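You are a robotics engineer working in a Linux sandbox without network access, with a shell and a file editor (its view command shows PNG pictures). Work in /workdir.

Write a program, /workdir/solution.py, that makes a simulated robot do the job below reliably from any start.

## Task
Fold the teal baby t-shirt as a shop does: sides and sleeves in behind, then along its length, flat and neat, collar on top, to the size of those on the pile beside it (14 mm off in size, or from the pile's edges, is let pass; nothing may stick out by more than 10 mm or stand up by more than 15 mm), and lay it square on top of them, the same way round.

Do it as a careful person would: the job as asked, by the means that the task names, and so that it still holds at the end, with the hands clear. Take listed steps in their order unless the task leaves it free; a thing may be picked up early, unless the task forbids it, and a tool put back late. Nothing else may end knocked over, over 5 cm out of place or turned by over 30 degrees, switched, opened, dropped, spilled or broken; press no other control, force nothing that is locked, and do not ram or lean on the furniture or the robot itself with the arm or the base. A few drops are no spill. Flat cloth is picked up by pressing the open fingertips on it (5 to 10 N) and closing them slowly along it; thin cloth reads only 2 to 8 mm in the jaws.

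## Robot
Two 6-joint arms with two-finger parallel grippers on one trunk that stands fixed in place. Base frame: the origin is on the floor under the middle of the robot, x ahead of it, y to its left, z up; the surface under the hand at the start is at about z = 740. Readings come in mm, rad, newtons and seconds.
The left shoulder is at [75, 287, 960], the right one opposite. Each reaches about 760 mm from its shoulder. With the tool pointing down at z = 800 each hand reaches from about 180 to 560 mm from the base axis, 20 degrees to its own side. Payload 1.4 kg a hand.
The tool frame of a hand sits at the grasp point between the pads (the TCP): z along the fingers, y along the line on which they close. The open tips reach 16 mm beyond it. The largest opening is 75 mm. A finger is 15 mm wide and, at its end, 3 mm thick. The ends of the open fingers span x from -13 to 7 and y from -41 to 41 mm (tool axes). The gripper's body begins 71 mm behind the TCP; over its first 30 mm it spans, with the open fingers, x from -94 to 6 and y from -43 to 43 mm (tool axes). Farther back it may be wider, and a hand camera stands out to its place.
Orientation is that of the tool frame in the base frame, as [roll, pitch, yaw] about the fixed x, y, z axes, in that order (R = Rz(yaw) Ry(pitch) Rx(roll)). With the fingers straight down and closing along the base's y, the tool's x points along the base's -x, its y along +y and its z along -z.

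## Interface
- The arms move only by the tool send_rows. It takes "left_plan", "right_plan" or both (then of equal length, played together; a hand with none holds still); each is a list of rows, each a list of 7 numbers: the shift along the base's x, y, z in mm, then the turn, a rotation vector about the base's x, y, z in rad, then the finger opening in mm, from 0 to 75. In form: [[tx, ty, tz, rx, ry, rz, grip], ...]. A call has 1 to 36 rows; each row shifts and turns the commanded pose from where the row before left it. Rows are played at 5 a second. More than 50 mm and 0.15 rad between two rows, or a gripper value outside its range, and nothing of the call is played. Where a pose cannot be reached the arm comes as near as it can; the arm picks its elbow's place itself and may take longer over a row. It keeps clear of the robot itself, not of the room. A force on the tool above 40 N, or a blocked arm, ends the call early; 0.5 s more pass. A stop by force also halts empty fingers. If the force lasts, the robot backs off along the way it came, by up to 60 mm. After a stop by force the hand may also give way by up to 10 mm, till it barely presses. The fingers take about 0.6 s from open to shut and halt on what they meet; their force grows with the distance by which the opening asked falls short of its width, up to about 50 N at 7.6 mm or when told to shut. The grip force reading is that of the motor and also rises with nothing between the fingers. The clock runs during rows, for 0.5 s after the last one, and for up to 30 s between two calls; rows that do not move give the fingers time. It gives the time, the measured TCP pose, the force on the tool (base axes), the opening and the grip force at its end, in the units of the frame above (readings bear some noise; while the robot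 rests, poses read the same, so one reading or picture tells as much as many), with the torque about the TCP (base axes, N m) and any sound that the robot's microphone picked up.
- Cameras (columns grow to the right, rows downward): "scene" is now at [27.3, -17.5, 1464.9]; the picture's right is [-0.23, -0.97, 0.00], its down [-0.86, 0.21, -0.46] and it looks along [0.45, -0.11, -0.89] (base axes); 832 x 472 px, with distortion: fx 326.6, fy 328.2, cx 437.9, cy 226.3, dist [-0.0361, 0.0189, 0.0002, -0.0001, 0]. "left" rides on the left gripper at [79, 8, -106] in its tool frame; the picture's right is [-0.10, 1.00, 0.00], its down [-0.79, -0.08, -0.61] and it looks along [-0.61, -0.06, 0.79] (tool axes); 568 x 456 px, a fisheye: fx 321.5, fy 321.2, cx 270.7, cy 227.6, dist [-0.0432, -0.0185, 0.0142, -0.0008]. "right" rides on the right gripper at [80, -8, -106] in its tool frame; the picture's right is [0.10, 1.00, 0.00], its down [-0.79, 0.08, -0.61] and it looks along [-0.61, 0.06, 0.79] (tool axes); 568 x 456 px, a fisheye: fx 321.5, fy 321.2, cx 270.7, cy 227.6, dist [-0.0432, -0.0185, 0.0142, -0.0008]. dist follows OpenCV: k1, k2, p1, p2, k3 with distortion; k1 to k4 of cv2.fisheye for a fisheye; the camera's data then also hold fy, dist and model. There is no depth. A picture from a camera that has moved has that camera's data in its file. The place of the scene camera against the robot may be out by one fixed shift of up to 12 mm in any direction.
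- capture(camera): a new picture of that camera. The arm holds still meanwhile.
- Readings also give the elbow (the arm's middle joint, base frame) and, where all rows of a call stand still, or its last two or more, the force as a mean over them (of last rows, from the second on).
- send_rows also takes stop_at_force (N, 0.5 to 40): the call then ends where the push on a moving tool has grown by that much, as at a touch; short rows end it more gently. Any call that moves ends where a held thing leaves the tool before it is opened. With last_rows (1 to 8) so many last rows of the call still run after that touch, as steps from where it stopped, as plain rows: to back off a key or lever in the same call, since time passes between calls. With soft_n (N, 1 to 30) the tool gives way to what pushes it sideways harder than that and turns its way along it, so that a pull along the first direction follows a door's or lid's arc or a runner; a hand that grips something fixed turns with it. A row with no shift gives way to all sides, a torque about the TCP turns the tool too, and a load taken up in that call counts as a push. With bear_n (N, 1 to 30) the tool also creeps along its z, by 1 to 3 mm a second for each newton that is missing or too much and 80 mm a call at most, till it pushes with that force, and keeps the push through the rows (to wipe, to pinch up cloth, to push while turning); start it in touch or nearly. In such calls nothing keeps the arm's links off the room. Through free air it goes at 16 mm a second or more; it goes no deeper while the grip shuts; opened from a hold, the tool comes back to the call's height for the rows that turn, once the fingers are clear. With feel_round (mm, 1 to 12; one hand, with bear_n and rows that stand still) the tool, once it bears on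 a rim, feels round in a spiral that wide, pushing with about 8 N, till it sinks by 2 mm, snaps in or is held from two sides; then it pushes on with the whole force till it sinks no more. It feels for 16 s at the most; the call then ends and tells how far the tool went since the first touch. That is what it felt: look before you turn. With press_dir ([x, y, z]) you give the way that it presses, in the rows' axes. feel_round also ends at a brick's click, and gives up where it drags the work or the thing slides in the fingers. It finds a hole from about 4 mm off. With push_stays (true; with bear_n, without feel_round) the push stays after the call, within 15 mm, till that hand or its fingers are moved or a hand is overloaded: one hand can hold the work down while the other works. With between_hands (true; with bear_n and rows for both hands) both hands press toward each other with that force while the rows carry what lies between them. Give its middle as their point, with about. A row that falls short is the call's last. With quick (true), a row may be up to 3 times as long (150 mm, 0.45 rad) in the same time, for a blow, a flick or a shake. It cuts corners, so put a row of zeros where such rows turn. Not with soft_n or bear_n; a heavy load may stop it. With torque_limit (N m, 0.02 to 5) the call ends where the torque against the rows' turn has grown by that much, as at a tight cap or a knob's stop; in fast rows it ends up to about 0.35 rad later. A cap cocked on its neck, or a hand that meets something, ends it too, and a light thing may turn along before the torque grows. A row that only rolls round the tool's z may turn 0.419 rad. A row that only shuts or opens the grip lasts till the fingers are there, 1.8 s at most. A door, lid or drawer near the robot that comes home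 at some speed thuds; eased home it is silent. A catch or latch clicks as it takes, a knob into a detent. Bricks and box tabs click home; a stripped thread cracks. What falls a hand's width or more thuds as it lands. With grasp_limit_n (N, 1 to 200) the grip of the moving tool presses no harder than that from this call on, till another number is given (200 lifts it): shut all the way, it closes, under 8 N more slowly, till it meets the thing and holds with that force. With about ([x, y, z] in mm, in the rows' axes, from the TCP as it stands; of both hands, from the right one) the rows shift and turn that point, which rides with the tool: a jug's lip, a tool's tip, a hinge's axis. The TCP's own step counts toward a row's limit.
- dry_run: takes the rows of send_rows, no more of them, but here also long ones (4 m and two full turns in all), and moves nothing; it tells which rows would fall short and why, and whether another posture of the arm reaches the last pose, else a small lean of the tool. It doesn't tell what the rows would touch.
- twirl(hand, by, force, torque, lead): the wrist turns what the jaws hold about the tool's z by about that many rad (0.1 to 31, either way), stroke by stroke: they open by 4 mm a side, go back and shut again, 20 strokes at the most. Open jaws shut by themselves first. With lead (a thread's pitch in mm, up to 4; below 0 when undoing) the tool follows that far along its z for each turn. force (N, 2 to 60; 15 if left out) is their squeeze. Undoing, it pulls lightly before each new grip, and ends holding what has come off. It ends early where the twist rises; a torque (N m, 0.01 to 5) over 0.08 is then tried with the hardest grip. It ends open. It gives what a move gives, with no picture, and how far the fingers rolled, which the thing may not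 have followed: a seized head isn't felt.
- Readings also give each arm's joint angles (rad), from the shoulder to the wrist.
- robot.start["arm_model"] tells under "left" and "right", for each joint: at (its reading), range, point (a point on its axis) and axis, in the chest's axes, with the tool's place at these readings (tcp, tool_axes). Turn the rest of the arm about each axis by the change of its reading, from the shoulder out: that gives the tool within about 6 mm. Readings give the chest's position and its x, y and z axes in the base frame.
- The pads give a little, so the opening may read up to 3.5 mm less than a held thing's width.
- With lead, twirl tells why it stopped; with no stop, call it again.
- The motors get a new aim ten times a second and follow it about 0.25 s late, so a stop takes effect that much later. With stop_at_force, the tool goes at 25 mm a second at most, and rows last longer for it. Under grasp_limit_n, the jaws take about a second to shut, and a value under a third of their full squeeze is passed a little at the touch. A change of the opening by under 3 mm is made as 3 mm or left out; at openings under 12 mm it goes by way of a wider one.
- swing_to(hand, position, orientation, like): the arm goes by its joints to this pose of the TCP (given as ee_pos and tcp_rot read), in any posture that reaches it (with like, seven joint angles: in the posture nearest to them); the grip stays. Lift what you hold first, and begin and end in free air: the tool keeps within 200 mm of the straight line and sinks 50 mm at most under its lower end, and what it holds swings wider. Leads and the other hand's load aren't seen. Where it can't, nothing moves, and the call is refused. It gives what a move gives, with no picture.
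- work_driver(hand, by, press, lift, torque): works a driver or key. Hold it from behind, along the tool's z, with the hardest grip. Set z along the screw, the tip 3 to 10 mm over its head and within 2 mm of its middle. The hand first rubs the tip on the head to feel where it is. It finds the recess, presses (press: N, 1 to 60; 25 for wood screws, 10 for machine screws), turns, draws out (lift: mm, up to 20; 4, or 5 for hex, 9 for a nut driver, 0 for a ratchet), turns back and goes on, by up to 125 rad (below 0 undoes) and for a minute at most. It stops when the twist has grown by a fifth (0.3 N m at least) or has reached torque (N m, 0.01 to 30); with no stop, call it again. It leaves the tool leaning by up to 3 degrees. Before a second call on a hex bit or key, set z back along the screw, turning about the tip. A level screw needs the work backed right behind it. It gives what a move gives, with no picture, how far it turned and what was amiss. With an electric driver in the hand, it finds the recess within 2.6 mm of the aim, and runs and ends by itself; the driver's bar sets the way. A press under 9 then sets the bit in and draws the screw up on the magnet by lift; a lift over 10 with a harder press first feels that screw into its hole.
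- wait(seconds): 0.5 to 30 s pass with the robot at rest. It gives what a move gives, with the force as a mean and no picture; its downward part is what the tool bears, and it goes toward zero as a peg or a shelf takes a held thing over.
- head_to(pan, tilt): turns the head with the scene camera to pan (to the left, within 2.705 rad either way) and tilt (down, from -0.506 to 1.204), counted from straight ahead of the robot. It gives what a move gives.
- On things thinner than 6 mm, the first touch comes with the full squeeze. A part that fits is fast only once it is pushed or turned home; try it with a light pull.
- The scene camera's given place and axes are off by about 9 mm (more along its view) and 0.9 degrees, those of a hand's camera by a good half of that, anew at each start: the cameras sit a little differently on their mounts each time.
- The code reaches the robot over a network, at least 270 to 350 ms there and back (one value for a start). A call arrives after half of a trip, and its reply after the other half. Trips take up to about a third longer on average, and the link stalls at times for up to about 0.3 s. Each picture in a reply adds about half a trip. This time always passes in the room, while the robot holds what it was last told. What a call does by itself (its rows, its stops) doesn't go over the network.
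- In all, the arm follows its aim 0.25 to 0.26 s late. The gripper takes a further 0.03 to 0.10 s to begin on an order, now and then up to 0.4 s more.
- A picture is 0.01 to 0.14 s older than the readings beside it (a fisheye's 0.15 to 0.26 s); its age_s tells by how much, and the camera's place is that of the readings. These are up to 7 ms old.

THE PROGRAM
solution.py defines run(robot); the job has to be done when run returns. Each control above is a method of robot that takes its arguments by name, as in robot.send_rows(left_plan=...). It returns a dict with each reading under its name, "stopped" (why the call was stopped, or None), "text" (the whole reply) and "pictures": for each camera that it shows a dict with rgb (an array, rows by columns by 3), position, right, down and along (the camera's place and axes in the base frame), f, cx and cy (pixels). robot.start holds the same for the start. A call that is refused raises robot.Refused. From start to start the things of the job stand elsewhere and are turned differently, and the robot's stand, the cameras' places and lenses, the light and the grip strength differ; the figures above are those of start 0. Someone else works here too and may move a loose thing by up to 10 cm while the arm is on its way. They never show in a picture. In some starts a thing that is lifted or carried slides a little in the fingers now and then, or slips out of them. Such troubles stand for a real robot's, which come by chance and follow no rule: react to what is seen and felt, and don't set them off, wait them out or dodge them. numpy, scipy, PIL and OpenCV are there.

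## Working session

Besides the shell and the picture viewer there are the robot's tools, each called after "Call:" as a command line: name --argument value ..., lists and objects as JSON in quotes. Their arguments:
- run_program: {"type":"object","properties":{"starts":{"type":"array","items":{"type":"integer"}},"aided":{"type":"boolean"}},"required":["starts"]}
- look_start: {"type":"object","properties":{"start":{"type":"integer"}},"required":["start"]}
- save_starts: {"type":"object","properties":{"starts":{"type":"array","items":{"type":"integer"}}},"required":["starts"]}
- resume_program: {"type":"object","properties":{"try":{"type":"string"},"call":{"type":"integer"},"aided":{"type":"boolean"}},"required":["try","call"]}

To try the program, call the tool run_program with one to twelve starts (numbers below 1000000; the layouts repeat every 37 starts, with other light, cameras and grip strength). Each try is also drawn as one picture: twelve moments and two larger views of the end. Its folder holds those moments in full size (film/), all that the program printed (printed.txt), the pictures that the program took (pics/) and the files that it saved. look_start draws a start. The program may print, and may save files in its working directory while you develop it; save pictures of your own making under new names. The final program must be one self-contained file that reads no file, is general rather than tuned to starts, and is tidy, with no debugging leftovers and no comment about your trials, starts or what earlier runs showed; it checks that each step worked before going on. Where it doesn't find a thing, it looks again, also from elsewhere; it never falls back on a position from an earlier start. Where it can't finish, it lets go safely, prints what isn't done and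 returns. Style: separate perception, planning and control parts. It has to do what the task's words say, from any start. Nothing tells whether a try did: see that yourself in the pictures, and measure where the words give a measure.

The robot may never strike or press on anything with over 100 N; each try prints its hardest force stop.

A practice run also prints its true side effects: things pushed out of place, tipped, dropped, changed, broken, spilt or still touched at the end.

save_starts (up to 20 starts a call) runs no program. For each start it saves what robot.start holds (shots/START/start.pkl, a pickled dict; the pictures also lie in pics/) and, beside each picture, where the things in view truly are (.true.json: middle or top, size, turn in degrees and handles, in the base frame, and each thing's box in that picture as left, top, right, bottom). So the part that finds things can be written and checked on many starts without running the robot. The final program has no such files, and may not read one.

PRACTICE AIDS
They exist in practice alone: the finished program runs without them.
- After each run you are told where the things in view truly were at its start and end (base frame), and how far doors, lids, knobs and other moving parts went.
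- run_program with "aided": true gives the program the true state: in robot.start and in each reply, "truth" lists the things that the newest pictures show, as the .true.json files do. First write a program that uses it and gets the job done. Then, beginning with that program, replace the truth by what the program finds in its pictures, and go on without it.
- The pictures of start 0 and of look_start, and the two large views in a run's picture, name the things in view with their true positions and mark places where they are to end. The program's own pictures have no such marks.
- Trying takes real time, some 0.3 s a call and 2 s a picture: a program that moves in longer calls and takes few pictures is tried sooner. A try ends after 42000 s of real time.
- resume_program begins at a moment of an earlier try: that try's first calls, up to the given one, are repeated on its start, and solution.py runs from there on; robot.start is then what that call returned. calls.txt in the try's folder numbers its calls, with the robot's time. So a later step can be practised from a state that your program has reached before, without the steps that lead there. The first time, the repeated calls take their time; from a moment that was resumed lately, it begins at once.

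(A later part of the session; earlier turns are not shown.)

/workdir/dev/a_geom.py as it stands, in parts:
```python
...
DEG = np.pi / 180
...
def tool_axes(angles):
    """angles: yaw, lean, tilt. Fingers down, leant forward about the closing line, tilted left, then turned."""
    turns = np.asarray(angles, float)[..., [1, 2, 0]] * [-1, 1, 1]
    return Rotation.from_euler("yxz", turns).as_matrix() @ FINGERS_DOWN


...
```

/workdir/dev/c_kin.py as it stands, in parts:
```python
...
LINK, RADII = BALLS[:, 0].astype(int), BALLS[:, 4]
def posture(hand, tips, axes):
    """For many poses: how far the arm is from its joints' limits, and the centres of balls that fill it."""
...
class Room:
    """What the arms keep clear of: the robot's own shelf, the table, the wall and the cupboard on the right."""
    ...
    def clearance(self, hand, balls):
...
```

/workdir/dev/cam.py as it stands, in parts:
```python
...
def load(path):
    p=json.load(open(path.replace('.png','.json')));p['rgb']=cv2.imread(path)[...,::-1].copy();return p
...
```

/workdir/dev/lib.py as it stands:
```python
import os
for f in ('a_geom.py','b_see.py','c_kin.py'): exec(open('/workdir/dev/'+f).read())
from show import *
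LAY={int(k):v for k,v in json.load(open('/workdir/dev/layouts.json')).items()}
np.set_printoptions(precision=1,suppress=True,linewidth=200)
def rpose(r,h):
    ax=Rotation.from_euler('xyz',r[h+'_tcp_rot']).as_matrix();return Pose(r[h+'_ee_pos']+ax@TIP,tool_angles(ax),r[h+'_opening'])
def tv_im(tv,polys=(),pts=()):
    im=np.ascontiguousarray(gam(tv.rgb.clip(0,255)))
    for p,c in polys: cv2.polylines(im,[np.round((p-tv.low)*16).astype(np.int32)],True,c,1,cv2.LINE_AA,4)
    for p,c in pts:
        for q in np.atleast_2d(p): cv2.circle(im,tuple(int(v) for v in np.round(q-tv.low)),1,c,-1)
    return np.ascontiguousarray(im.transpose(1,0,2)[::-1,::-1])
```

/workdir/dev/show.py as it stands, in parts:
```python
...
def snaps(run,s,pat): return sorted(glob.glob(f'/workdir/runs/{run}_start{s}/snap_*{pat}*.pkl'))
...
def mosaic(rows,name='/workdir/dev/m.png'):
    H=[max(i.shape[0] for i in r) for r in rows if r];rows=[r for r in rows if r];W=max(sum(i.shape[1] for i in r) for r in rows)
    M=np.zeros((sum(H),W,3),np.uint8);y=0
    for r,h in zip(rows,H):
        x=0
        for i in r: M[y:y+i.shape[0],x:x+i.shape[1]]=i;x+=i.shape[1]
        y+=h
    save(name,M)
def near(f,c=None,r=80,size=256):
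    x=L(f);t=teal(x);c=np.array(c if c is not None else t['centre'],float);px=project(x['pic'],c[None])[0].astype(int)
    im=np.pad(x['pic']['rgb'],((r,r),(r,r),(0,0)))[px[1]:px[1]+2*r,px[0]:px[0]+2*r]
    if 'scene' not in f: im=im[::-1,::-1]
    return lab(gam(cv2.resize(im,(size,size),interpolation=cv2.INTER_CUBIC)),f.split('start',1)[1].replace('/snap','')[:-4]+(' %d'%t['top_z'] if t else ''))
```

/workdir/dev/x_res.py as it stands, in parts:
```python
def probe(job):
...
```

View /workdir/dev/m.png

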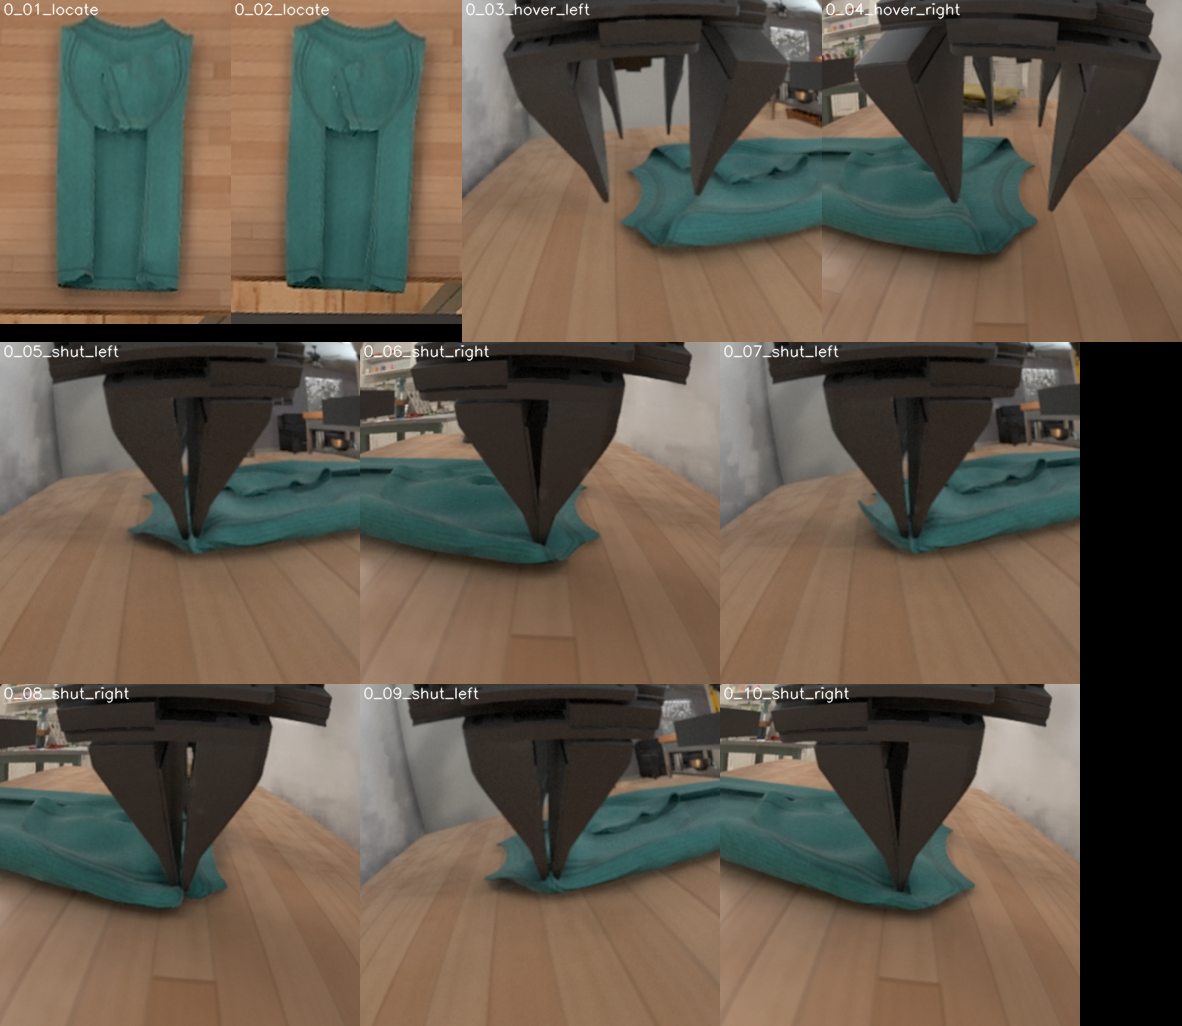

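```bash
cd /workdir/dev; grep -n -A12 "def hem_angles\|def hem_stances\|^Cloth\|def edge_\|def roll" old3/d_plan.py | cut -c1-170 | head -90; for s in 0 3 6 7 8 12 13 14 15 16 17 20 23 24 25 28 30 31 33 35 36; do [ -f ../runs/020_start$s/log.txt ] && echo $s $(grep PINCH ../runs/020_start$s/log.txt | awk '{print $2,$3,$4}' | tr '\n' ';'); done
```

```text
17:Cloth = namedtuple("Cloth", "gap thick holds rim_height hover")
18-SINGLE, DOUBLE, PACKET = Cloth(9, 1.5, 1.0, 3, 23), Cloth(14, 3, 2.2, 3, 26), Cloth(12, 4, 4.2, 10, 40)
19-
20-
21-class Grab:
22-    """A pinch of an edge: the inner fingertip presses on the spot, the outer one sweeps in from beyond the rim."""
23-
24-    def __init__(self, spot, inward, angles, outline, cloth):
25-        self.spot, self.cloth = np.array(spot, float), cloth
26-        self.yaw, self.lean, self.tilt = angles[0], angles[1], 0.0
27-        self.sense = np.sign(closing_line(angles) @ inward)
28-        self.inward = level(self.sense * closing_line(angles))
29-        self.opening = 20.0
--
88:def hem_angles(hand, frame, tilt=0.0):
89-    return [frame.angle - SIDE[hand] * 90 * DEG, 30 * DEG, -SIDE[hand] * tilt]
90-
91-
92:def hem_stances(frame, holds, bias):
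93-    """How the hands stand to pinch the hem."""
94-    poses = {h: Pose(at_height(frame.world(uv - [15, 0]), 0) + bias[h], hem_angles(h, frame), 0)
95-             for h, uv in holds.items()}
96-    return {h: Move(p, p.moved(45 * UP), (0.12, 0.15, 0), (0.12, 0.15, 0)) for h, p in poses.items()}
97-
98-
99-def hem_lifts(frame, held):
100-    """The hem goes up and draws the shirt to where the collar is within reach. Also gives how far it is drawn."""
101-    back = np.mean([pose.tip[0] for pose in held.values()]) - 255
102-    moves = {}
103-    for hand, pose in held.items():
104-        top = pose.tip + level(-back * frame.u + 2 * SIDE[hand] * frame.v) + 124 * UP
--
126:def roll_track(packet, width, pile, bias):
127-    """The packet's right edge is rolled over to the pile's left edge. Its other edge stays on the table until the
128-    packet leans, which keeps the folds shut, and slides onto the pile while the hand bears most of the weight."""
129-    along = pile.local(packet.origin)[0]
130-    scale = width / PILE_SIZE[1]
131-    places = [(along * (1 - 0.3 * (a > 100)), a * scale - width / 2) for a in ROLL[:, 0]]
132-    way = [at_height(packet.world([0, 14 - width / 2]), 4)]
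133-    way += [at_height(pile.world(uv), PILE_TOP + b) for uv, b in zip(places, ROLL[:, 1])]
134-    way[1] = way[0] + level(4 * packet.v) + 22 * UP
135-    tilt = np.append(0, ROLL[:, 2])[:, None]
136-    early, late = np.clip(1 - tilt / 34, 0, 1), np.clip(tilt / 32 - 1, 0, 1)
137-    angles = (pile.angle + early * (packet.angle - pile.angle)) * [1, 0, 0] - tilt * DEG * UP
138-    changes = [(0, 25, 0), early * [-13, -13, 0], late * [25, -25, 0], tilt / 9 * UP, late * [4, 4, 0]]
0 left 0 2.2;right 0 2.2;right 0 2.2;left 0 1.8;left 0 4.4;right 0 2.6;left 0 6.2;
8 left 0 3.0;right 0 3.0;right 0 0.0;left 0 1.7;right 1 0.0;right 2 3.8;left 0 2.3;right 0 2.9;left 0 4.0;left 1 4.0;
12 left 0 1.7;right 0 2.1;right 0 2.5;left 0 1.9;left 0 1.9;right 0 2.1;left 1 1.7;right 1 2.1;left 2 1.3;left 0 0.0;right 0 1.9;left 1 1.5;right 1 2.1;left 2 1.7;left 0 2.5;left 1 6.5;
16 left 0 2.0;right 0 2.2;right 0 1.5;left 0 2.1;left 0 2.1;right 0 2.2;left 1 2.1;left 0 2.4;left 1 4.5;
23 left 0 2.2;right 0 3.0;right 0 2.2;left 0 2.0;left 0 2.3;right 0 2.2;left 0 4.9;
25 left 0 1.4;right 0 2.4;right 0 1.4;left 0 1.8;left 0 0.0;right 0 1.9;left 1 1.9;right 1 1.9;left 0 6.9;
31 left 0 2.2;right 0 2.5;right 0 2.0;left 0 2.3;left 0 2.5;right 0 2.3;left 0 3.8;left 1 3.6;
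35 left 0 2.1;right 0 4.4;right 0 1.7;left 0 2.3;left 0 3.4;right 0 2.7;left 0 6.3;
```

```bash
cd /workdir/dev; cat > t5.py <<'E'
from lib import *
log=pickle.load(open('/workdir/runs/021_start0/probe.pkl','rb'))
for h,p,t in log[:6]+log[52:55]: print(h,len(p),p[2][0].round() if p else '',t[:420].replace('\n',' | '))
E
python3 t5.py
```

```text
left 36 [340.   4. 949.] every row is in reach
right 36 [340.  76. 861.] right hand would fall short: row 2, 30, 31, 32, 33, 34, 35, 36 (row 2: joint 4 at its end (1 is at the shoulder); short by 17.0 mm and 0.017 rad; no clear posture reaches the last pose from here)
left 29 [340. -14. 774.] left hand would fall short: row 29 (row 29: the arm would meet the robot's body; short by 10.0 mm and 0.0 rad; no clear posture reaches the last pose from here)
right 22 [340.  75. 805.] every row is in reach
left 23 [340.   5. 770.] every row is in reach
right 36 [ 340. -126.  929.] every row is in reach
right 33 [326.   0. 839.] every row is in reach
right 29 [323.   0. 847.] every row is in reach
right 35 [321.   0. 833.] every row is in reach
```

```bash
cd /workdir/dev; cat > t5.py <<'E'
from lib import *
import re
log=pickle.load(open('/workdir/runs/021_start0/probe.pkl','rb'))
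room=Room(900,-600)
data=[]
for h,p,t in log:
    if not p: print(t[:100]);continue
    m=re.search(r'row ([\d, ]+) \(row (\d+): (.*?);',t)
    rows=[int(x) for x in m.group(1).split(',')] if m else []
    tips=np.array([q[0] for q in p]);ang=np.array([q[1] for q in p])
    sl,b=posture(h,tips,tool_axes(ang))
    late=[r for r in rows if r>3]
    first=late[0]-1 if late else len(p)
    # nearest ball to central axis
    d=np.hypot(b[...,0],b[...,1])-RADII
    j=min(first,len(p)-1);i=d[j].argmin()
    cl=np.array(room.clearance(h,b))
    why=m.group(3)[:28] if m and int(m.group(2))>3 else ('?' if late else '')
    print(h[0],'BAD' if late else 'ok ',tips[j].round(0),(ang[j]/DEG).round(0),'axis %.0f'%d[j,i],'ball',i,b[j,i].round(0),'body %.0f slack %.0f'%(cl[2,j],sl[j]),why)
E
python3 t5.py | sed -E 's/\. /  /g; s/\.\]/]/g; s/ +/ /g' | sort -k2,2 | head -80
```

```text
l BAD [ 179 -105 849] [47 -4 4] axis 130 ball 4 [ 143 117 1215] body 12 slack 9 the arm would meet the robot
l BAD [158 -14 774] [-12 -15 -10] axis 94 ball 13 [112 22 928] body 0 slack 158 the arm would meet the robot
l BAD [165 -7 828] [ 14 -12 -16] axis 80 ball 13 [ 98 21 976] body -1 slack 169 the arm would meet the robot
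l BAD [165 57 783] [-12 -25 -10] axis 151 ball 13 [146 89 945] body 3 slack 137 the arm would meet the robot
l BAD [172 -4 826] [ 15 -0 -19] axis 54 ball 13 [ 73 15 957] body -1 slack 144 the arm would meet the robot
l BAD [172 134 820] [ 31 -22 -13] axis 174 ball 13 [124 149 978] body 6 slack 96 the arm would meet the robot
l BAD [172 48 798] [ 32 -14 13] axis 126 ball 13 [146 -11 950] body 8 slack 122 the arm would meet the robot
l BAD [179 46 838] [44 7 12] axis 110 ball 13 [122 -47 961] body 12 slack 48 the arm would meet the robot
l BAD [193 86 808] [ 32 1 -14] axis 95 ball 13 [ 96 63 940] body 5 slack 90 the arm would meet the robot
r BAD [ 172 -127 850] [-34 -18 0] axis 151 ball 13 [ 136 -103 1010] body 7 slack 130 the arm would meet the robot
r BAD [ 179 -115 822] [-49 5 -10] axis 110 ball 13 [128 -23 950] body 9 slack 65 the arm would meet the robot
r BAD [ 270 -101 750] [-52 23 6] axis 158 ball 13 [178 2 841] body 1 slack 43 the arm would meet the robot
r BAD [116 -7 882] [-14 24 -4] axis 17 ball 13 [-18 32 970] body 20 slack 54 the arm would meet the robot
r BAD [151 -47 862] [-36 25 -10] axis 48 ball 13 [ 47 48 948] body -1 slack 12 the arm would meet the robot
r BAD [151 76 861] [-20 14 -8] axis 84 ball 5 [ 121 -52 1198] body -1 slack 46 ?
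r BAD [165 -24 768] [16 -6 9] axis 99 ball 13 [ 98 -67 913] body -2 slack 193 the arm would meet the robot
r BAD [165 70 785] [-13 -13 14] axis 92 ball 13 [102 47 936] body -1 slack 151 the arm would meet the robot
r BAD [172 -40 769] [-36 -11 -7] axis 113 ball 13 [132 13 920] body 2 slack 103 the arm would meet the robot
r BAD [172 19 828] [35 5 14] axis 105 ball 13 [106 -67 953] body 5 slack 181 the arm would meet the robot
r BAD [172 65 804] [-44 -23 -13] axis 166 ball 3 [ 166 -150 1167] body 9 slack 57 ?
r BAD [179 -34 749] [-50 -14 -3] axis 132 ball 13 [151 13 905] body 0 slack 61 the arm would meet the robot
r BAD [186 -87 775] [ 58 -25 -5] axis 142 ball 3 [ 159 -121 1149] body -0 slack 89 ?
l ok [ 263 -111 826] [-9 8 -2] axis 141 ball 3 [ 161 114 1142] body 67 slack 53 
l ok [109 -33 955] [15 10 1] axis 44 ball 13 [ 0 -64 1075] body 93 slack 32 
l ok [109 -68 869] [ 37 -12 -9] axis 78 ball 13 [ 46 -86 1021] body 8 slack 26 
l ok [109 134 885] [ 10 -22 -18] axis 167 ball 21 [112 138 895] body 23 slack 109 
l ok [109 23 953] [ -5 17 -18] axis 48 ball 13 [ -15 66 1053] body 91 slack 124 
l ok [109 4 949] [-43 22 -8] axis 57 ball 17 [ 84 8 1037] body 87 slack 131 
l ok [109 70 874] [-25 14 -10] axis 89 ball 17 [ 97 65 965] body 13 slack 130 
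l ok [109 92 881] [-16 13 -19] axis 115 ball 17 [104 98 972] body 18 slack 94 
l ok [144 78 873] [50 9 0] axis 52 ball 13 [ 72 -9 994] body 12 slack -3 
l ok [172 49 780] [-7 -3 5] axis 79 ball 13 [ 87 46 922] body 0 slack 159 
l ok [179 89 889] [ 41 22 -19] axis 41 ball 13 [ 57 22 978] body 30 slack 1 
l ok [193 -10 765] [ 16 6 -19] axis 61 ball 13 [ 81 1 886] body -2 slack 135 
l ok [200 -22 771] [56 10 13] axis 143 ball 4 [ 172 98 1189] body 7 slack -2 
l ok [200 5 770] [15 14 5] axis 72 ball 13 [ 85 -35 882] body -0 slack 126 
l ok [221 -71 807] [-48 12 6] axis 114 ball 13 [134 9 922] body 18 slack 108 
l ok [263 33 752] [-38 9 3] axis 172 ball 4 [ 182 135 1203] body -1 slack 179 
l ok [277 -68 747] [17 11 13] axis 148 ball 3 [ 186 85 1091] body -2 slack 41 
r ok [ 109 -126 929] [43 19 -1] axis 89 ball 12 [ 111 -54 1142] body 29 slack 96 
r ok [ 109 -127 952] [ 5 14 1] axis 109 ball 12 [ 134 -50 1153] body 74 slack 51 
r ok [ 109 -131 922] [-40 -6 -7] axis 73 ball 13 [ 64 -68 1068] body 61 slack 46 
r ok [ 179 -143 890] [50 16 15] axis 200 ball 16 [ 171 -151 980] body -0 slack 131 
r ok [109 -34 866] [ 14 -12 -4] axis 42 ball 13 [ 49 -39 1020] body 4 slack 84 
r ok [109 -36 890] [-36 -7 2] axis 27 ball 13 [ 47 3 1039] body 29 slack 53 
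r ok [109 -43 948] [ 37 24 -12] axis 25 ball 11 [ 58 13 1138] body 86 slack 75 
r ok [109 -59 960] [-29 17 4] axis -11 ball 13 [ -7 -4 1064] body 98 slack 14 
r ok [109 -67 863] [ 7 -0 -3] axis 53 ball 13 [ 18 -71 1001] body 2 slack 113 
r ok [186 -65 791] [17 15 19] axis 135 ball 13 [ 77 -134 895] body 1 slack 82 
r ok [207 75 805] [-2 24 18] axis 64 ball 13 [ 67 51 890] body 1 slack 151 
r ok [228 97 905] [-45 15 13] axis 117 ball 6 [ 148 -56 1208] body 75 slack -0 
r ok [256 100 756] [39 16 17] axis 157 ball 3 [ 165 -136 1158] body 2 slack 130 
r ok [271 396 831] [-19 0 54] axis 107 ball 3 [ 158 -45 1033] body 30 slack 7 
r ok [289 384 833] [-12 0 54] axis 126 ball 3 [ 176 -50 1025] body 36 slack 2 
r ok [296 384 833] [-21 0 51] axis 117 ball 3 [ 167 -48 1031] body 40 slack 3 
r ok [297 372 827] [-43 0 47] axis 94 ball 3 [ 145 -43 1041] body 39 slack 5 
r ok [306 384 850] [-1 0 63] axis 147 ball 3 [ 197 -55 1002] body 54 slack -3 
r ok [321 384 833] [-32 0 52] axis 115 ball 3 [ 166 -46 1027] body 43 slack 2 
r ok [323 312 847] [13 0 59] axis 180 ball 3 [ 224 -76 1019] body 98 slack -1 
r ok [326 360 839] [-17 0 51] axis 139 ball 3 [ 187 -60 1040] body 62 slack 5 
r ok [339 264 823] [11 0 45] axis 187 ball 3 [ 229 -85 1033] body 105 slack 0 
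r ok [346 372 822] [-36 0 51] axis 124 ball 3 [ 174 -48 1023] body 51 slack 2 
r ok [347 360 798] [-12 0 57] axis 156 ball 3 [ 205 -60 1006] body 58 slack 4 
r ok [352 324 818] [ 3 0 59] axis 182 ball 3 [ 226 -75 1007] body 94 slack 1 
r ok [379 384 814] [-24 0 65] axis 151 ball 3 [200 -55 990] body 69 slack 2 
r ok [384 336 842] [-33 0 47] axis 150 ball 3 [ 196 -65 1041] body 101 slack 2 
r ok [416 300 808] [-14 0 50] axis 193 ball 3 [ 235 -84 1015] body 129 slack 1 
r ok [461 192 799] [ 0 0 52] axis 237 ball 1 [ 184 -204 992] body 195 slack 4 
r ok [462 288 841] [-32 0 48] axis 194 ball 3 [ 234 -89 1033] body 167 slack 0 
r ok [472 240 806] [-2 0 65] axis 233 ball 1 [ 183 -199 976] body 199 slack 1 
```

```bash
cd /workdir/dev; ls -la --time-style=full-iso old_exp* x_*.py old2 old3 | awk '{print $5,$6,substr($7,1,5),$9}'; grep -n '"""\|^def \|    def ' old_exp8.py old_exp9.py old_exp11.py old_exp12.py x_exp.py x_pin.py | cut -c1-190; ls ../runs | sed 's/_start/ /' | awk '{a[$1]=a[$1]" "$2} END{for(k in a) print k":"a[k]}' | sort; for r in $(ls ../runs | cut -c1-3 | sort -u); do f=$(ls -d ../runs/${r}_* | head -1); echo $r $(head -5 $f/solution.py | tr '\n' ' ' | cut -c1-10) ; done | head -0
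```

```text
18875 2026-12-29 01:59 old_exp11.py
19401 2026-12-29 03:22 old_exp12.py
16106 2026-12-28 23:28 old_exp8.py
18254 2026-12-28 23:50 old_exp9.py
19401 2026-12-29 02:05 x_exp.py
20568 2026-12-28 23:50 x_pin.py
1929 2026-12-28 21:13 x_probe.py
2675 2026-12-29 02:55 x_probe2.py
2260 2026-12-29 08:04 x_res.py
   
   
   
4096 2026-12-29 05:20 .
4096 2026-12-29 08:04 ..
2534 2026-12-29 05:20 a_geom.py
8429 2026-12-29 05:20 b_see.py
9027 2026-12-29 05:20 c_kin.py
3009 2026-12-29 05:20 d_plan.py
2279 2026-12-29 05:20 e_ctl.py
15052 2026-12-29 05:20 j_job.py
4407 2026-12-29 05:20 x_res.py
   
   
   
4096 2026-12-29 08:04 .
4096 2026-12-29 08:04 ..
3346 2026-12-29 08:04 a_geom.py
12878 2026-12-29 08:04 b_see.py
9594 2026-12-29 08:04 c_kin.py
8194 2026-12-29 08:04 d_plan.py
7102 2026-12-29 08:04 e_ctl.py
6984 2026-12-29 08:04 fake.py
14898 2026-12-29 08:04 j_job.py
3283 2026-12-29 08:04 z_dbg.py
old_exp8.py:9:def must(ok):
old_exp8.py:14:def reflect(point, a, b):
old_exp8.py:20:def fold_way(here, flat, goal, arch):
old_exp8.py:26:    def __init__(self, spot, inward, opening, yaw, lean=0.0):
old_exp8.py:32:    def inward(self):
old_exp8.py:37:    def __init__(self, robot):
old_exp8.py:43:    def at(self, hand, xy, height):
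old_exp8.py:46:    def scene(self, tag):
old_exp8.py:52:    def shirt(self, tag, height=3):
old_exp8.py:55:    def survey(self):
old_exp8.py:72:    def find_pile(self, view):
old_exp8.py:76:    def align(self, hand, shape, frame, spot, colour=is_teal, height=3):
old_exp8.py:92:    def open_pose(self, hand, grab, height):
old_exp8.py:95:    def take(self, grabs, shape, frame, thick=3, park=()):
old_exp8.py:121:    def let_go(self, grabs, opening=22, tag='over'):
old_exp8.py:135:    def cuff_move(self, hand, F, grab=None):
old_exp8.py:151:    def sides(self):
old_exp8.py:184:    def widths(self, seen, F):
old_exp8.py:188:    def length(self, seen):
old_exp8.py:220:    def packet(self, tag, angle, height):
old_exp8.py:229:    def carry(self):
old_exp8.py:245:        def lay():
old_exp8.py:295:def run(robot):
old_exp9.py:10:def must(ok):
old_exp9.py:15:def reflect(point, a, b):
old_exp9.py:21:def fold_way(here, flat, goal, arch):
old_exp9.py:27:    """One fingertip rests on the cloth at the spot while the other slides along the table, under the edge."""
old_exp9.py:29:    def __init__(self, spot, inward, yaw, lean, opening, thick, steepest):
old_exp9.py:35:    def inward(self):
old_exp9.py:38:    def jaws(self, grip, tilt):
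old_exp9.py:42:    def closing(self):
old_exp9.py:54:    def __init__(self, robot):
old_exp9.py:61:    def at(self, hand, xy, height):
old_exp9.py:64:    def plan(self, moves, step=45.0, hover=0.0):
old_exp9.py:67:    def scene(self, tag):
old_exp9.py:73:    def shirt(self, tag, height=3):
old_exp9.py:76:    def survey(self):
old_exp9.py:93:    def find_pile(self, view):
old_exp9.py:97:    def hand_view(self, hand, tag):
old_exp9.py:108:    def align(self, hand, shape, frame, spot, colour=is_teal, height=3):
old_exp9.py:122:    def hover(self, poses, height):
old_exp9.py:126:    def lower(self, poses, height, last=10):
old_exp9.py:131:    def take(self, grabs, shape, frame, height=23, rim=3):
old_exp9.py:148:    def let_go(self, grabs, opening=22, tag='over', out=13):
old_exp9.py:163:    def slide(self):
old_exp9.py:167:        def needed():
old_exp9.py:192:    def cuff_move(self, hand, F, grab=None):
old_exp9.py:208:    def sides(self):
old_exp9.py:228:    def widths(self, seen, F):
old_exp9.py:232:    def length(self, seen):
old_exp9.py:270:    def packet(self, tag, angle, height):
old_exp9.py:279:    def carry(self):
old_exp9.py:295:        def lay():
old_exp9.py:340:def run(robot):
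old_exp11.py:10:def must(ok):
old_exp11.py:15:def reflect(point, a, b):
old_exp11.py:21:def fold_way(here, flat, goal, arch):
old_exp11.py:27:    """The fingertips press beside each other; the inner one, at the spot, makes this share of the closing."""
old_exp11.py:29:    def __init__(self, spot, inward, yaw, lean, opening, share, least=0.0, tilt=0.0):
old_exp11.py:35:    def inward(self):
old_exp11.py:38:    def closing(self):
old_exp11.py:45:    def __init__(self, robot):
old_exp11.py:52:    def at(self, hand, xy, height):
old_exp11.py:55:    def plan(self, moves, step=45.0, hover=0.0):
old_exp11.py:58:    def scene(self, tag):
old_exp11.py:64:    def shirt(self, tag, height=3):
old_exp11.py:67:    def survey(self):
old_exp11.py:84:    def find_pile(self, view):
old_exp11.py:88:    def hand_view(self, hand, tag):
old_exp11.py:99:    def align(self, hand, shape, frame, spot, colour=is_teal, height=3, tag='hover'):
old_exp11.py:116:    def hover(self, poses, height):
old_exp11.py:120:    def touch(self, hand):
old_exp11.py:129:    def take(self, grabs, shape, frame, height=23, rim=3, thick=1.5):
old_exp11.py:163:    def let_go(self, grabs, opening=22, tag='over', out=13, rise=3):
old_exp11.py:178:    def slide(self, seen):
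old_exp11.py:202:    def cuff_move(self, hand, F, grab=None):
old_exp11.py:219:    def sides(self):
old_exp11.py:239:    def widths(self, seen, F):
old_exp11.py:243:    def length(self, seen):
old_exp11.py:281:    def packet(self, tag, angle, height):
old_exp11.py:290:    def carry(self):
old_exp11.py:303:        def lay():
old_exp11.py:348:def run(robot):
old_exp12.py:7:def must(ok):
old_exp12.py:13:    def __init__(self, robot):
old_exp12.py:19:    def at(self, hand, xy, height):
old_exp12.py:22:    def plan(self, moves, step=45.0, hover=0.0):
old_exp12.py:25:    def scene(self, tag):
old_exp12.py:31:    def shirt(self, tag, height=3):
old_exp12.py:34:    def survey(self):
old_exp12.py:60:    def find_pile(self, view):
old_exp12.py:64:    def hand_view(self, hand, tag):
old_exp12.py:75:    def align(self, hand, sight, shape, frame, spot, colour=is_teal, height=3):
old_exp12.py:86:    def hover(self, poses, height):
old_exp12.py:90:    def touch(self, hand):
old_exp12.py:99:    def take(self, grabs, shape, frame, height=23, rim=3, thick=1.5, least=1.0):
old_exp12.py:105:        def aim(h):
old_exp12.py:146:    def let_go(self, grabs, opening=22, tag='over', out=13, rise=3):
old_exp12.py:161:    def slide(self):
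old_exp12.py:167:        def strain(shift):
old_exp12.py:201:    def refit(self, seen, k, reach):
old_exp12.py:211:    def sides(self):
old_exp12.py:237:    def widths(self, seen, F):
old_exp12.py:241:    def length(self, seen):
old_exp12.py:278:    def packet(self, tag, angle, height):
old_exp12.py:287:    def carry(self):
old_exp12.py:300:        def lay():
old_exp12.py:347:def run(robot):
x_exp.py:7:def must(ok):
x_exp.py:13:    def __init__(self, robot):
x_exp.py:19:    def at(self, hand, xy, height):
x_exp.py:22:    def plan(self, moves, step=45.0, hover=0.0):
x_exp.py:25:    def scene(self, tag):
x_exp.py:31:    def shirt(self, tag, height=3):
x_exp.py:34:    def survey(self):
x_exp.py:60:    def find_pile(self, view):
x_exp.py:64:    def hand_view(self, hand, tag):
x_exp.py:75:    def align(self, hand, sight, shape, frame, spot, colour=is_teal, height=3):
x_exp.py:86:    def hover(self, poses, height):
x_exp.py:90:    def touch(self, hand):
x_exp.py:99:    def take(self, grabs, shape, frame, height=23, rim=3, thick=1.5, least=1.0):
x_exp.py:105:        def aim(h):
x_exp.py:146:    def let_go(self, grabs, opening=22, tag='over', out=13, rise=3):
x_exp.py:161:    def slide(self):
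x_exp.py:167:        def strain(shift):
x_exp.py:201:    def refit(self, seen, k, reach):
x_exp.py:211:    def sides(self):
x_exp.py:237:    def widths(self, seen, F):
x_exp.py:241:    def length(self, seen):
x_exp.py:278:    def packet(self, tag, angle, height):
x_exp.py:287:    def carry(self):
x_exp.py:300:        def lay():
x_exp.py:347:def run(robot):
x_pin.py:10:def must(ok):
x_pin.py:15:def reflect(point, a, b):
x_pin.py:21:def fold_way(here, flat, goal, arch):
x_pin.py:27:    """One fingertip rests on the cloth at the spot while the other slides along the table, under the edge."""
x_pin.py:29:    def __init__(self, spot, inward, yaw, lean, opening, thick, steepest):
x_pin.py:35:    def inward(self):
x_pin.py:38:    def jaws(self, grip, tilt):
x_pin.py:42:    def closing(self):
x_pin.py:54:    def __init__(self, robot):
x_pin.py:61:    def at(self, hand, xy, height):
x_pin.py:64:    def plan(self, moves, step=45.0, hover=0.0):
x_pin.py:67:    def scene(self, tag):
x_pin.py:73:    def shirt(self, tag, height=3):
x_pin.py:76:    def survey(self):
x_pin.py:93:    def find_pile(self, view):
x_pin.py:97:    def hand_view(self, hand, tag):
x_pin.py:108:    def align(self, hand, shape, frame, spot, colour=is_teal, height=3):
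x_pin.py:122:    def hover(self, poses, height):
x_pin.py:126:    def lower(self, poses, height, last=10):
x_pin.py:131:    def take(self, grabs, shape, frame, height=23, rim=3):
x_pin.py:148:    def let_go(self, grabs, opening=22, tag='over', out=13):
x_pin.py:163:    def slide(self):
x_pin.py:167:        def needed():
x_pin.py:192:    def cuff_move(self, hand, F, grab=None):
x_pin.py:208:    def sides(self):
x_pin.py:228:    def widths(self, seen, F):
x_pin.py:232:    def length(self, seen):
x_pin.py:270:    def packet(self, tag, angle, height):
x_pin.py:279:    def carry(self):
x_pin.py:295:        def lay():
x_pin.py:337:def trials(job, robot, n0):
x_pin.py:384:def run(robot):
004: 0
005: 28 36
006: 0 14 15 33
007: 0 12 13 14 15 24 25 36
008: 0 1 11 12 13 14 17 2 24 3 30 7
009: 0 1 11 12 14 2 23 24 3 30 6 9
010: 0 1 11 12 14 17 2 23 24 3 30 6
011: 0 1 11 12 14 2 23 24 3 30 6 9
012: 0 1 11 12 14 2 23 24 3 30 6 9
013: 0 14 20 24 3 30 33 5
014: 12
015: 12
016: 12
017: 12
018: 12
019: 12
020: 0 1 11 12 16 23 25 31 35 5 8 9
021: 0
```

```bash
cd /workdir/dev; sed -n 287,346p old_exp12.py | cut -c1-220; sed -n 337,384p x_pin.py | cut -c1-200; cat old2/x_res.py | cut -c1-200 | head -60
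```

```text
    def carry(self):
        arms, h = self.arms, 'left'
        view, seen, K, size = self.packet('packet', self.F.angle, 12)
        self.find_pile(view); P = self.P
        deep = V['deep']
        d0, yaw0, m, yaw1, width = K.u, K.angle - np.pi / 2, -P.u, P.angle + np.pi / 2, min(size[0], 190)
        reach, hang = width / 2 - deep, width - deep
        spot, end = K.origin - d0 * (size[0] / 2 - deep), P.origin + m * (reach + V['more'])
        p = Pose(self.at(h, spot - d0 * 20, 4), [yaw0, 0, 0], 0)
        first = self.plan({h: Move(p, p.moved([0, 0, 50]), (.05, .3, 0), (.05, .3, 0))})[h][0].angles
        grab = Grab(spot, d0, first, seen.points, V['pack'])
        sense = grab.sense

        def lay():
            way = [self.at(h, end - m * back, PILE_TOP + up) for back, up in
                   ((hang + 35, hang - 12), (hang - 5, hang - 22), (90, 84), (50, 40), (25, 18), (0, 11))]
            yaw = yaw1 + first[0] - yaw0
            move = Move(Pose(way[0], [yaw, first[1], -sense * 10 * DEG], 0), Pose(way[-1], [yaw, first[1], -sense * V['tilt'] * DEG], 0), (.06, .2, .4), (.04, .2, .4), way=way)
            path = self.plan({h: move}, 22, 20)[h]
            DBG.p('lay spare', arms.room.least_spare({h: path}), np.round(first / DEG), np.round(path[0].angles / DEG), np.round(path[-1].angles / DEG))
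            return path

        keep = self.bias[h].copy()
        last = lay()[-1]
        self.hover({h: Pose(last.tip - keep, last.angles * [1, 1, .7], 44)}, 28)
        self.bias[h][:2] = self.align(h, self.hand_view(h, 'pile'), FOLDED, P, end, is_yellow, PILE_TOP - 8)
        path = lay()
        self.bias[h] = keep
        must(arms.play({h: [arms.aim[h].moved([5, 0, 35])]}))
        self.take({h: grab}, seen.points, WORLD, 40, 10, 4, 2.0)
        p = arms.aim[h]
        way = [p.tip + np.append(d0 * a, b) for a, b in ((0, 0), (0, 20), (hang * .25, hang * .6), (hang * .55, hang + 10), (hang * .55, hang + 50))]
        up = self.plan({h: Move(p, Pose(way[-1], p.angles * [1, 1, 0], 0), (0, 0, 0), (.2, .2, .3), way=way)}, 28)[h]
        must(arms.play({h: up[1:]}))
        self.scene('hang'); DBG.snap(self.robot, 'left', 'hang')
        over = self.plan({h: Move(up[-1], path[0].moved([0, 0, 32]), roam=30)}, 30)[h]; DBG.spare(arms.room, {h: over})
        watch = Pose([max(P.origin[0] - 120, 290), P.origin[1] - 400, 880], [42 * DEG, 35 * DEG, 0], 75)
        must(arms.play({h: over[1:] + line(over[-1], path[0], 16)}))
        must(arms.play({'right': line(arms.aim['right'], watch)}))
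        DBG.snap(self.robot, 'right', 'above')
        must(arms.play({h: path[1:]}))
        DBG.snap(self.robot, 'right', 'laid'); self.scene('laid')
        self.let_go({h: grab}, 36, out=deep - 4)
        DBG.snap(self.robot, 'right', 'end')
        must(arms.play(arms.route(PARK)))
        view, seen, K, size = self.packet('end', P.angle, PILE_TOP + 12)
        DBG.p('RESULT', P.local(K.origin), (K.angle - P.angle) / DEG, size)
        self.hover({h: Pose(self.at(h, P.origin - [30, 0], 0), [P.angle * .5, 10 * DEG, 0], 75)}, 130)
        DBG.snap(self.robot, h, 'top')


A, B, C, D = (0, .1, 9), (0, 1, 7), (4, .1, 9), (7, 1, 7)
V = dict(cuff=(252, 184), corner=(26, 117), crease=(76, 81), end=(15, 14), arch=.42, sweep=22, style=(A, A), hin=15, foot=19, hems=A, hem=344,
         tilt=36, deep=32, pack=(2, .1, 7), more=12)
VAR = {0: dict(style=(D, A)), 2: dict(style=(D, B), hems=C), 3: dict(style=(C, A), hems=D), 12: dict(hems=D, deep=26), 24: dict(style=(B, A), deep=26),
       6: dict(cuff=(257, 187), hems=C, deep=40), 23: dict(style=(C, A), cuff=(257, 187), hems=B), 11: dict(cuff=(244, 180), deep=40),
       1: dict(style=(B, B), cuff=(244, 180), sweep=14, hems=C, deep=26), 14: dict(style=(D, A), cuff=(244, 180), sweep=14, hems=D),
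       30: dict(style=(C, A), cuff=(244, 180)), 9: dict(cuff=(257, 187), sweep=30, hems=C, tilt=25)}


def trials(job, robot, n0):
    arms, F = job.arms, job.F
    base = {h: job.cuff_move(h, F)[1] for h in HANDS}
    for n in range(5):
        first, closing, var = {}, {}, {}
        for i, h in enumerate(HANDS):
            tilt, gap, share = var[h] = TRY[(n0 + n + 3 * i) % 8]
            g, t = base[h], tilt * DEG
            edge = F.world([228, SIDE[h] * 190.7])
            outer = at_height(edge, 0) - g.inward * gap
            closing[h] = [Pose(outer + g.inward * (grip / 2 + (32 - grip) * share) + UP * grip / 2 * np.sin(t), [g.yaw, g.lean, g.sense * t], grip) for grip in (32, 27, 22, 17, 12, 6, 0)]
            first[h] = closing[h][0]
        if n == 0:
            job.hover(first, 23)
        else:
            arms.play({h: [first[h].moved(job.bias[h] + 23 * UP)] * 3 for h in HANDS})
        for h in HANDS:
            job.align(h, SHIRT, F, F.world([228, SIDE[h] * 190.7]))
        arms.play({h: [first[h].moved(job.bias[h] + z * UP) for z in (21, 14, 9)] for h in HANDS})
        for h in HANDS:
            p = arms.aim[h]
            arms.play({h: line(p, p.moved([0, 0, -24]), 2)}, stop_at_force=4 + 2 * (n0 % 2))
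            arms.aim[h] = arms.aim[h]
        shift = {h: first[h].moved(job.bias[h]).tip - first[h].tip for h in HANDS}
        for h in HANDS:
            shift[h][2] = arms.aim[h].tip[2] - first[h].tip[2]
        ok = arms.play({h: [c[0].moved(shift[h])] * 3 + [p.moved(shift[h]) for p in c[1:]] + [c[-1].moved(shift[h] + 0.3 * base[h].inward)] for h, c in closing.items()}, **DOWN)
        for h in HANDS:
            job.bias[h][2] = arms.pose(h).tip[2] - TABLE_Z
            if ok:
                arms.aim[h].tip[2] = arms.pose(h).tip[2] - 4.5
        shut = {h: arms.opening(h) for h in HANDS}
        low = {h: closing[h][-1].moved(job.bias[h]) for h in HANDS}
        arms.play({h: [low[h].moved(base[h].inward * a + UP * b) for a, b in ((0, 15), (8, 30), (20, 48), (20, 49))] for h in HANDS})
        for h in HANDS:
            DBG.snap(robot, h, 'lift%d' % n)
            DBG.p('TRIAL', n, h, *var[h], round(base[h].lean / DEG), ok, shut[h], arms.opening(h))
        paths = {}
        for h in HANDS:
            out = -base[h].inward * (14 * (1 if var[h][2] else 0) + 4 * (var[h][1] < 0))
            q = Pose(low[h].tip + out, low[h].angles * [1, 1, 0] + [0, 0, base[h].sense * 12 * DEG], 0)
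            o = -base[h].inward
            paths[h] = [low[h].moved(UP * 28), q.moved(UP * 8), q.moved(UP * 7 + o, 12), q.moved(UP * 7 + o * 4, 24), q.moved(UP * 10 + o * 14, 24), q.moved(UP * 24 + o * 18, 24), q.moved(UP * 45 + o 
        if not arms.play(paths):
            arms.play({h: p[2:] for h, p in paths.items()})


def run(robot):
    def watch(self, target, azimuth, dist=330, height=90):
        h = 'right'
        p = Pose(at_height(np.array(target) - dist * heading(azimuth), height), [azimuth, 32 * DEG, 0], 75)
        must(self.arms.play(self.arms.route({h: p})))

    def look(self, tag):
        self.scene(tag); DBG.snap(self.robot, 'right', tag, self.arms)

    def shove(self, K, goal):
        arms, h = self.arms, 'left'
        start = Pose(self.at(h, K.origin, 6), [K.angle, 0, 0], 56)
        end = Pose(self.at(h, goal.origin, 6), [goal.angle, 0, 0], 56)
        path = self.plan({h: Move(start, end, (0, .3, 0), (0, .3, 0))}, 12, 40)[h]
        way = arms.route({h: path[0].moved(50 * UP)})[h]
        must(arms.play({h: way + [path[0].moved(z * UP) for z in (30, 15, 5)]}))
        must(arms.play({h: path[:1] * 5 + path[1:] + path[-1:]}, bear_n=4, press_dir=[0, 0, -1]))
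        arms.aim[h].tip[2] = arms.pose(h).tip[2] - 5
        DBG.snap(self.robot, h, 'shoved')
        up = arms.aim[h].moved([0, 0, 45])
        must(arms.play({h: [up] + arms.route({h: PARK[h]}, {h: up})[h]}))

    def bring(self):
        arms, h = self.arms, 'left'
        view, seen, K, size = self.packet('packet', self.F.angle, 12)
        self.find_pile(view); P = self.P
        DBG.p('pile', P.origin, P.angle / DEG)
        goal = Frame(P.world([0, -(82 + V['gap'] + size[1] / 2)]), P.angle)
        if np.linalg.norm(goal.origin - K.origin) > 25:
            self.shove(K, goal)
            view, seen, K, size = self.packet('staged', goal.angle, 12)
        DBG.p('STAGED', goal.local(K.origin), (K.angle - goal.angle) / DEG)
        deep, width = V['deep'], min(size[1], 175)
        spot = K.world([V['u'], deep - size[1] / 2])
        p = Pose(self.at(h, spot - K.v * 20, 4), [K.angle, 0, 0], 0)
        first = self.plan({h: Move(p, p.moved([0, 0, 50]), (.05, .3, 0), (.05, .3, 0))})[h][0].angles
        grab = Grab(spot, K.v, first, seen.points, V['pack'])
        self.watch(P.origin - 60 * P.v, 66 * DEG, 390)
        self.take({h: grab}, seen.points, WORLD, 40, 10, 4, 2.0)
        p = arms.aim[h]
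        yaw = P.angle + first[0] - K.angle
        def go(way, tilt, tag, step=20):
            p = arms.aim[h]
            way = [p.tip] + way
            path = self.plan({h: Move(p, Pose(way[-1], [yaw, 0, -tilt * DEG], 0), (0, 0, 0), (.03, .1, .1), way=way)}, step)[h][1:]; DBG.spare(arms.room, {h: path})
            must(arms.play({h: path})); self.look(tag)
        on = lambda a, b: self.at(h, P.world([V['u'] + 6, -82 + a]), PILE_TOP + b)
        go([p.tip + np.append(K.v * a, b) for a, b in ((4, 22), (35, 65), (85, 98))] + [on(-25, 70), on(20, 80), on(65, 84), on(115, 82)], 55, 'way0', 32)
        go([on(135, 66), on(148, 45)], 66, 'way2')
        go([on(157, 24), on(160, 12)], 68, 'way3')
        grab.sense = 1
        self.let_go({h: grab}, 36, out=deep - 4)
        DBG.snap(self.robot, 'right', 'end')
        view, seen, K, size = self.packet('end', P.angle, PILE_TOP + 12)
        DBG.p('RESULT', P.local(K.origin), (K.angle - P.angle) / DEG, size)
        self.pat(K.world([-55, 35]), K.angle, 50, 50); self.look('end1')
        self.pat(K.world([-55, -35]), K.angle, 50, 50); self.look('end2')
        self.hover({h: Pose(self.at(h, P.origin - [50, 0], 0), [P.angle * .5, 10 * DEG, 0], 75)}, 120)
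        DBG.snap(self.robot, h, 'top')

    def pat(self, spot, yaw, narrow, wide):
```

```bash
cd /workdir/runs; for s in 0 14 20 24 3 30 33 5; do echo $s; ls 013_start$s | grep snap | sed 's/snap_//; s/.pkl//' | tail -12 | tr '\n' ' '; echo; done | head -8;  grep -h -i "trial\|TRY" 010_start0/log.txt 010_start1/log.txt 2>/dev/null | head -30 | cut -c1-160
```

```text
0

14

20

24

TRIAL 0 left 0 5 1 0 True 0.0 0.0
TRIAL 0 right 0 -7 0.5 -7 True 3.1 3.1
TRIAL 1 left 4 5 0 0 True 5.7 2.9
TRIAL 1 right 0 5 0 -7 True 2.9 2.6
TRIAL 2 left 8 5 1 0 True 3.1 3.1
TRIAL 2 right 4 5 1 -7 True 2.4 2.2
TRIAL 3 left 0 -7 0.5 0 True 5.1 2.9
TRIAL 3 right 8 5 0 -7 True 2.2 2.2
TRIAL 4 left 0 5 0 0 True 3.3 3.1
TRIAL 4 right 4 -7 0.5 -7 True 1.8 1.8
TRIAL 0 left 0 5 1 -3 True 3.0 3.0
TRIAL 0 right 0 -7 0.5 20 True 2.6 2.6
TRIAL 1 left 4 5 0 -3 True 3.7 3.7
TRIAL 1 right 0 5 0 20 True 2.9 2.7
TRIAL 2 left 8 5 1 -3 True 3.5 3.5
TRIAL 2 right 4 5 1 20 True 1.9 1.9
TRIAL 3 left 0 -7 0.5 -3 True 2.9 2.9
TRIAL 3 right 8 5 0 20 True 1.8 1.8
TRIAL 4 left 0 5 0 -3 True 3.0 3.0
TRIAL 4 right 4 -7 0.5 20 True 1.9 1.9
```

```bash
cd /workdir/runs; for s in 0 14 20 24 3 30 33 5; do echo $s $(grep -E "RESULT|PACKET|packet" 013_start$s/log.txt | cut -c1-120 | tail -3| tr '\n' ';'); done; ls 013_start0 013_start0/film | head -40; ls 019_start12 | head -30; grep -h TRIAL 010_start*/log.txt | awk '{k=$4" "$5" "$6; n[k]++; s[k]=s[k]" "$10} END{for(k in n) print k":"s[k]}' | sort
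```

```text
0
14
20
24
3
30
33
5
013_start0:
calls.txt
film
film.png
log.txt
pics
printed.txt
probe.pkl
solution.py

013_start0/film:
00_0s.png
01_5s.png
02_10s.png
03_21s.png
04_26s.png
05_31s.png
06_36s.png
07_41s.png
08_47s.png
09_57s.png
10_62s.png
11_64s.png
calls.txt
film
film.png
log.txt
pics
printed.txt
snap_01_packet_scene.pkl
snap_02_hover_left.pkl
snap_03_shut_left.pkl
snap_04_way0_scene.pkl
snap_05_way0_right.pkl
snap_06_way2_scene.pkl
snap_07_way2_right.pkl
snap_08_way3_scene.pkl
snap_09_way3_right.pkl
snap_10_over_left.pkl
snap_11_end_right.pkl
snap_12_end_scene.pkl
snap_13_end1_scene.pkl
snap_14_end1_right.pkl
snap_15_end2_scene.pkl
snap_16_end2_right.pkl
snap_17_top_left.pkl
solution.py
0 -7 0.5: 3.1 2.9 2.6 2.9 2.7 1.7 4.3 3.0 0.0 3.0 3.3 3.6
0 5 0: 2.6 3.1 2.7 3.0 2.9 4.2 3.4 2.6 2.3 3.0 2.9 3.2 2.6 4.9
0 5 1: 0.0 3.0 2.9 0.0 2.3 1.9 0.0 0.0 3.2 2.9 2.7 2.9
4 -7 0.5: 1.8 1.9 2.9 3.4 0.0 3.2 2.5 2.2 2.2 3.0 2.4 4.1
4 5 0: 2.9 3.7 3.4 0.0 0.0 3.5 3.5 0.0 3.5 3.1 3.6 2.6
4 5 1: 2.2 1.9 5.5 3.0 0.0 3.2 2.3 3.8 0.0 2.7 3.5 0.0 2.6 4.2
8 5 0: 2.2 1.8 1.7 1.9 0.0 3.2 2.3 1.9 2.7 3.2 2.0 3.7 1.9
8 5 1: 3.1 3.5 3.1 1.7 2.6 3.8 3.0 3.5 0.0 2.2 1.9
```

```bash
cd /workdir/runs; for s in 0 1 11 12 14 2 23 24 3 30 6 9; do echo $s $(grep -E "RESULT|packet" 012_start$s/log.txt | cut -c1-100 | tail -2| tr '\n' ';'); done | cut -c1-230; ls 012_start12 | grep snap | tr '\n' ' '; cd ../dev; cat > t3.py <<'E'
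from lib import *
rows=[]
for s in (0,12,14,3):
    fs=[f for f in snaps('012',s,'') if any(k in f for k in('packet_scene','hang_scene','above_right','laid_right','end_right','top_left'))]
    rows.append([near(f,r=60 if 'scene' in f else 130,size=230) for f in fs][-6:])
mosaic(rows)
E
python3 t3.py
```

```text
0
1
11 packet [326.9 327.9] 1.9 [175.4 202. ];RESULT [ 26.6 -25.7] 17.0 [175.4 202. ];
12 packet [361.7 371.7] 33.5 [182.1 159.5];RESULT [18.3 0.2] 10.5 [182.1 159.5];
14 packet [482.5 331.7] -9.5 [180. 168.8];RESULT [18.6 12.2] -20.0 [180. 168.8];
2
23 packet [437.3 405.6] -14.8 [202. 178.4];RESULT [ 4.5 -3.1] -4.9 [202. 178.4];
24
3
30
6
9
snap_01_start_scene.pkl snap_02_first_left.pkl snap_03_hover_left.pkl snap_04_hover_right.pkl snap_05_shut_left.pkl snap_06_shut_right.pkl snap_07_pinched_scene.pkl snap_08_held_scene.pkl snap_09_over_left.pkl snap_10_over_right.pkl snap_11_folded_scene.pkl snap_12_hover_right.pkl snap_13_hover_left.pkl snap_14_shut_right.pkl snap_15_shut_left.pkl snap_16_pinched_scene.pkl snap_17_held_scene.pkl snap_18_over_right.pkl snap_19_over_left.pkl snap_20_folded_scene.pkl snap_21_hover_left.pkl snap_22_hover_right.pkl snap_23_shut_left.pkl snap_24_shut_right.pkl snap_25_shut_left.pkl snap_26_drawn_scene.pkl snap_27_hemheld_scene.pkl snap_28_over_left.pkl snap_29_over_right.pkl snap_30_packet_scene.pkl snap_31_pile_left.pkl snap_32_hover_left.pkl snap_33_shut_left.pkl snap_34_hang_scene.pkl snap_35_hang_left.pkl snap_36_above_right.pkl snap_37_laid_right.pkl snap_38_laid_scene.pkl snap_39_over_left.pkl snap_40_end_right.pkl snap_41_end_scene.pkl snap_42_top_left.pkl 
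```

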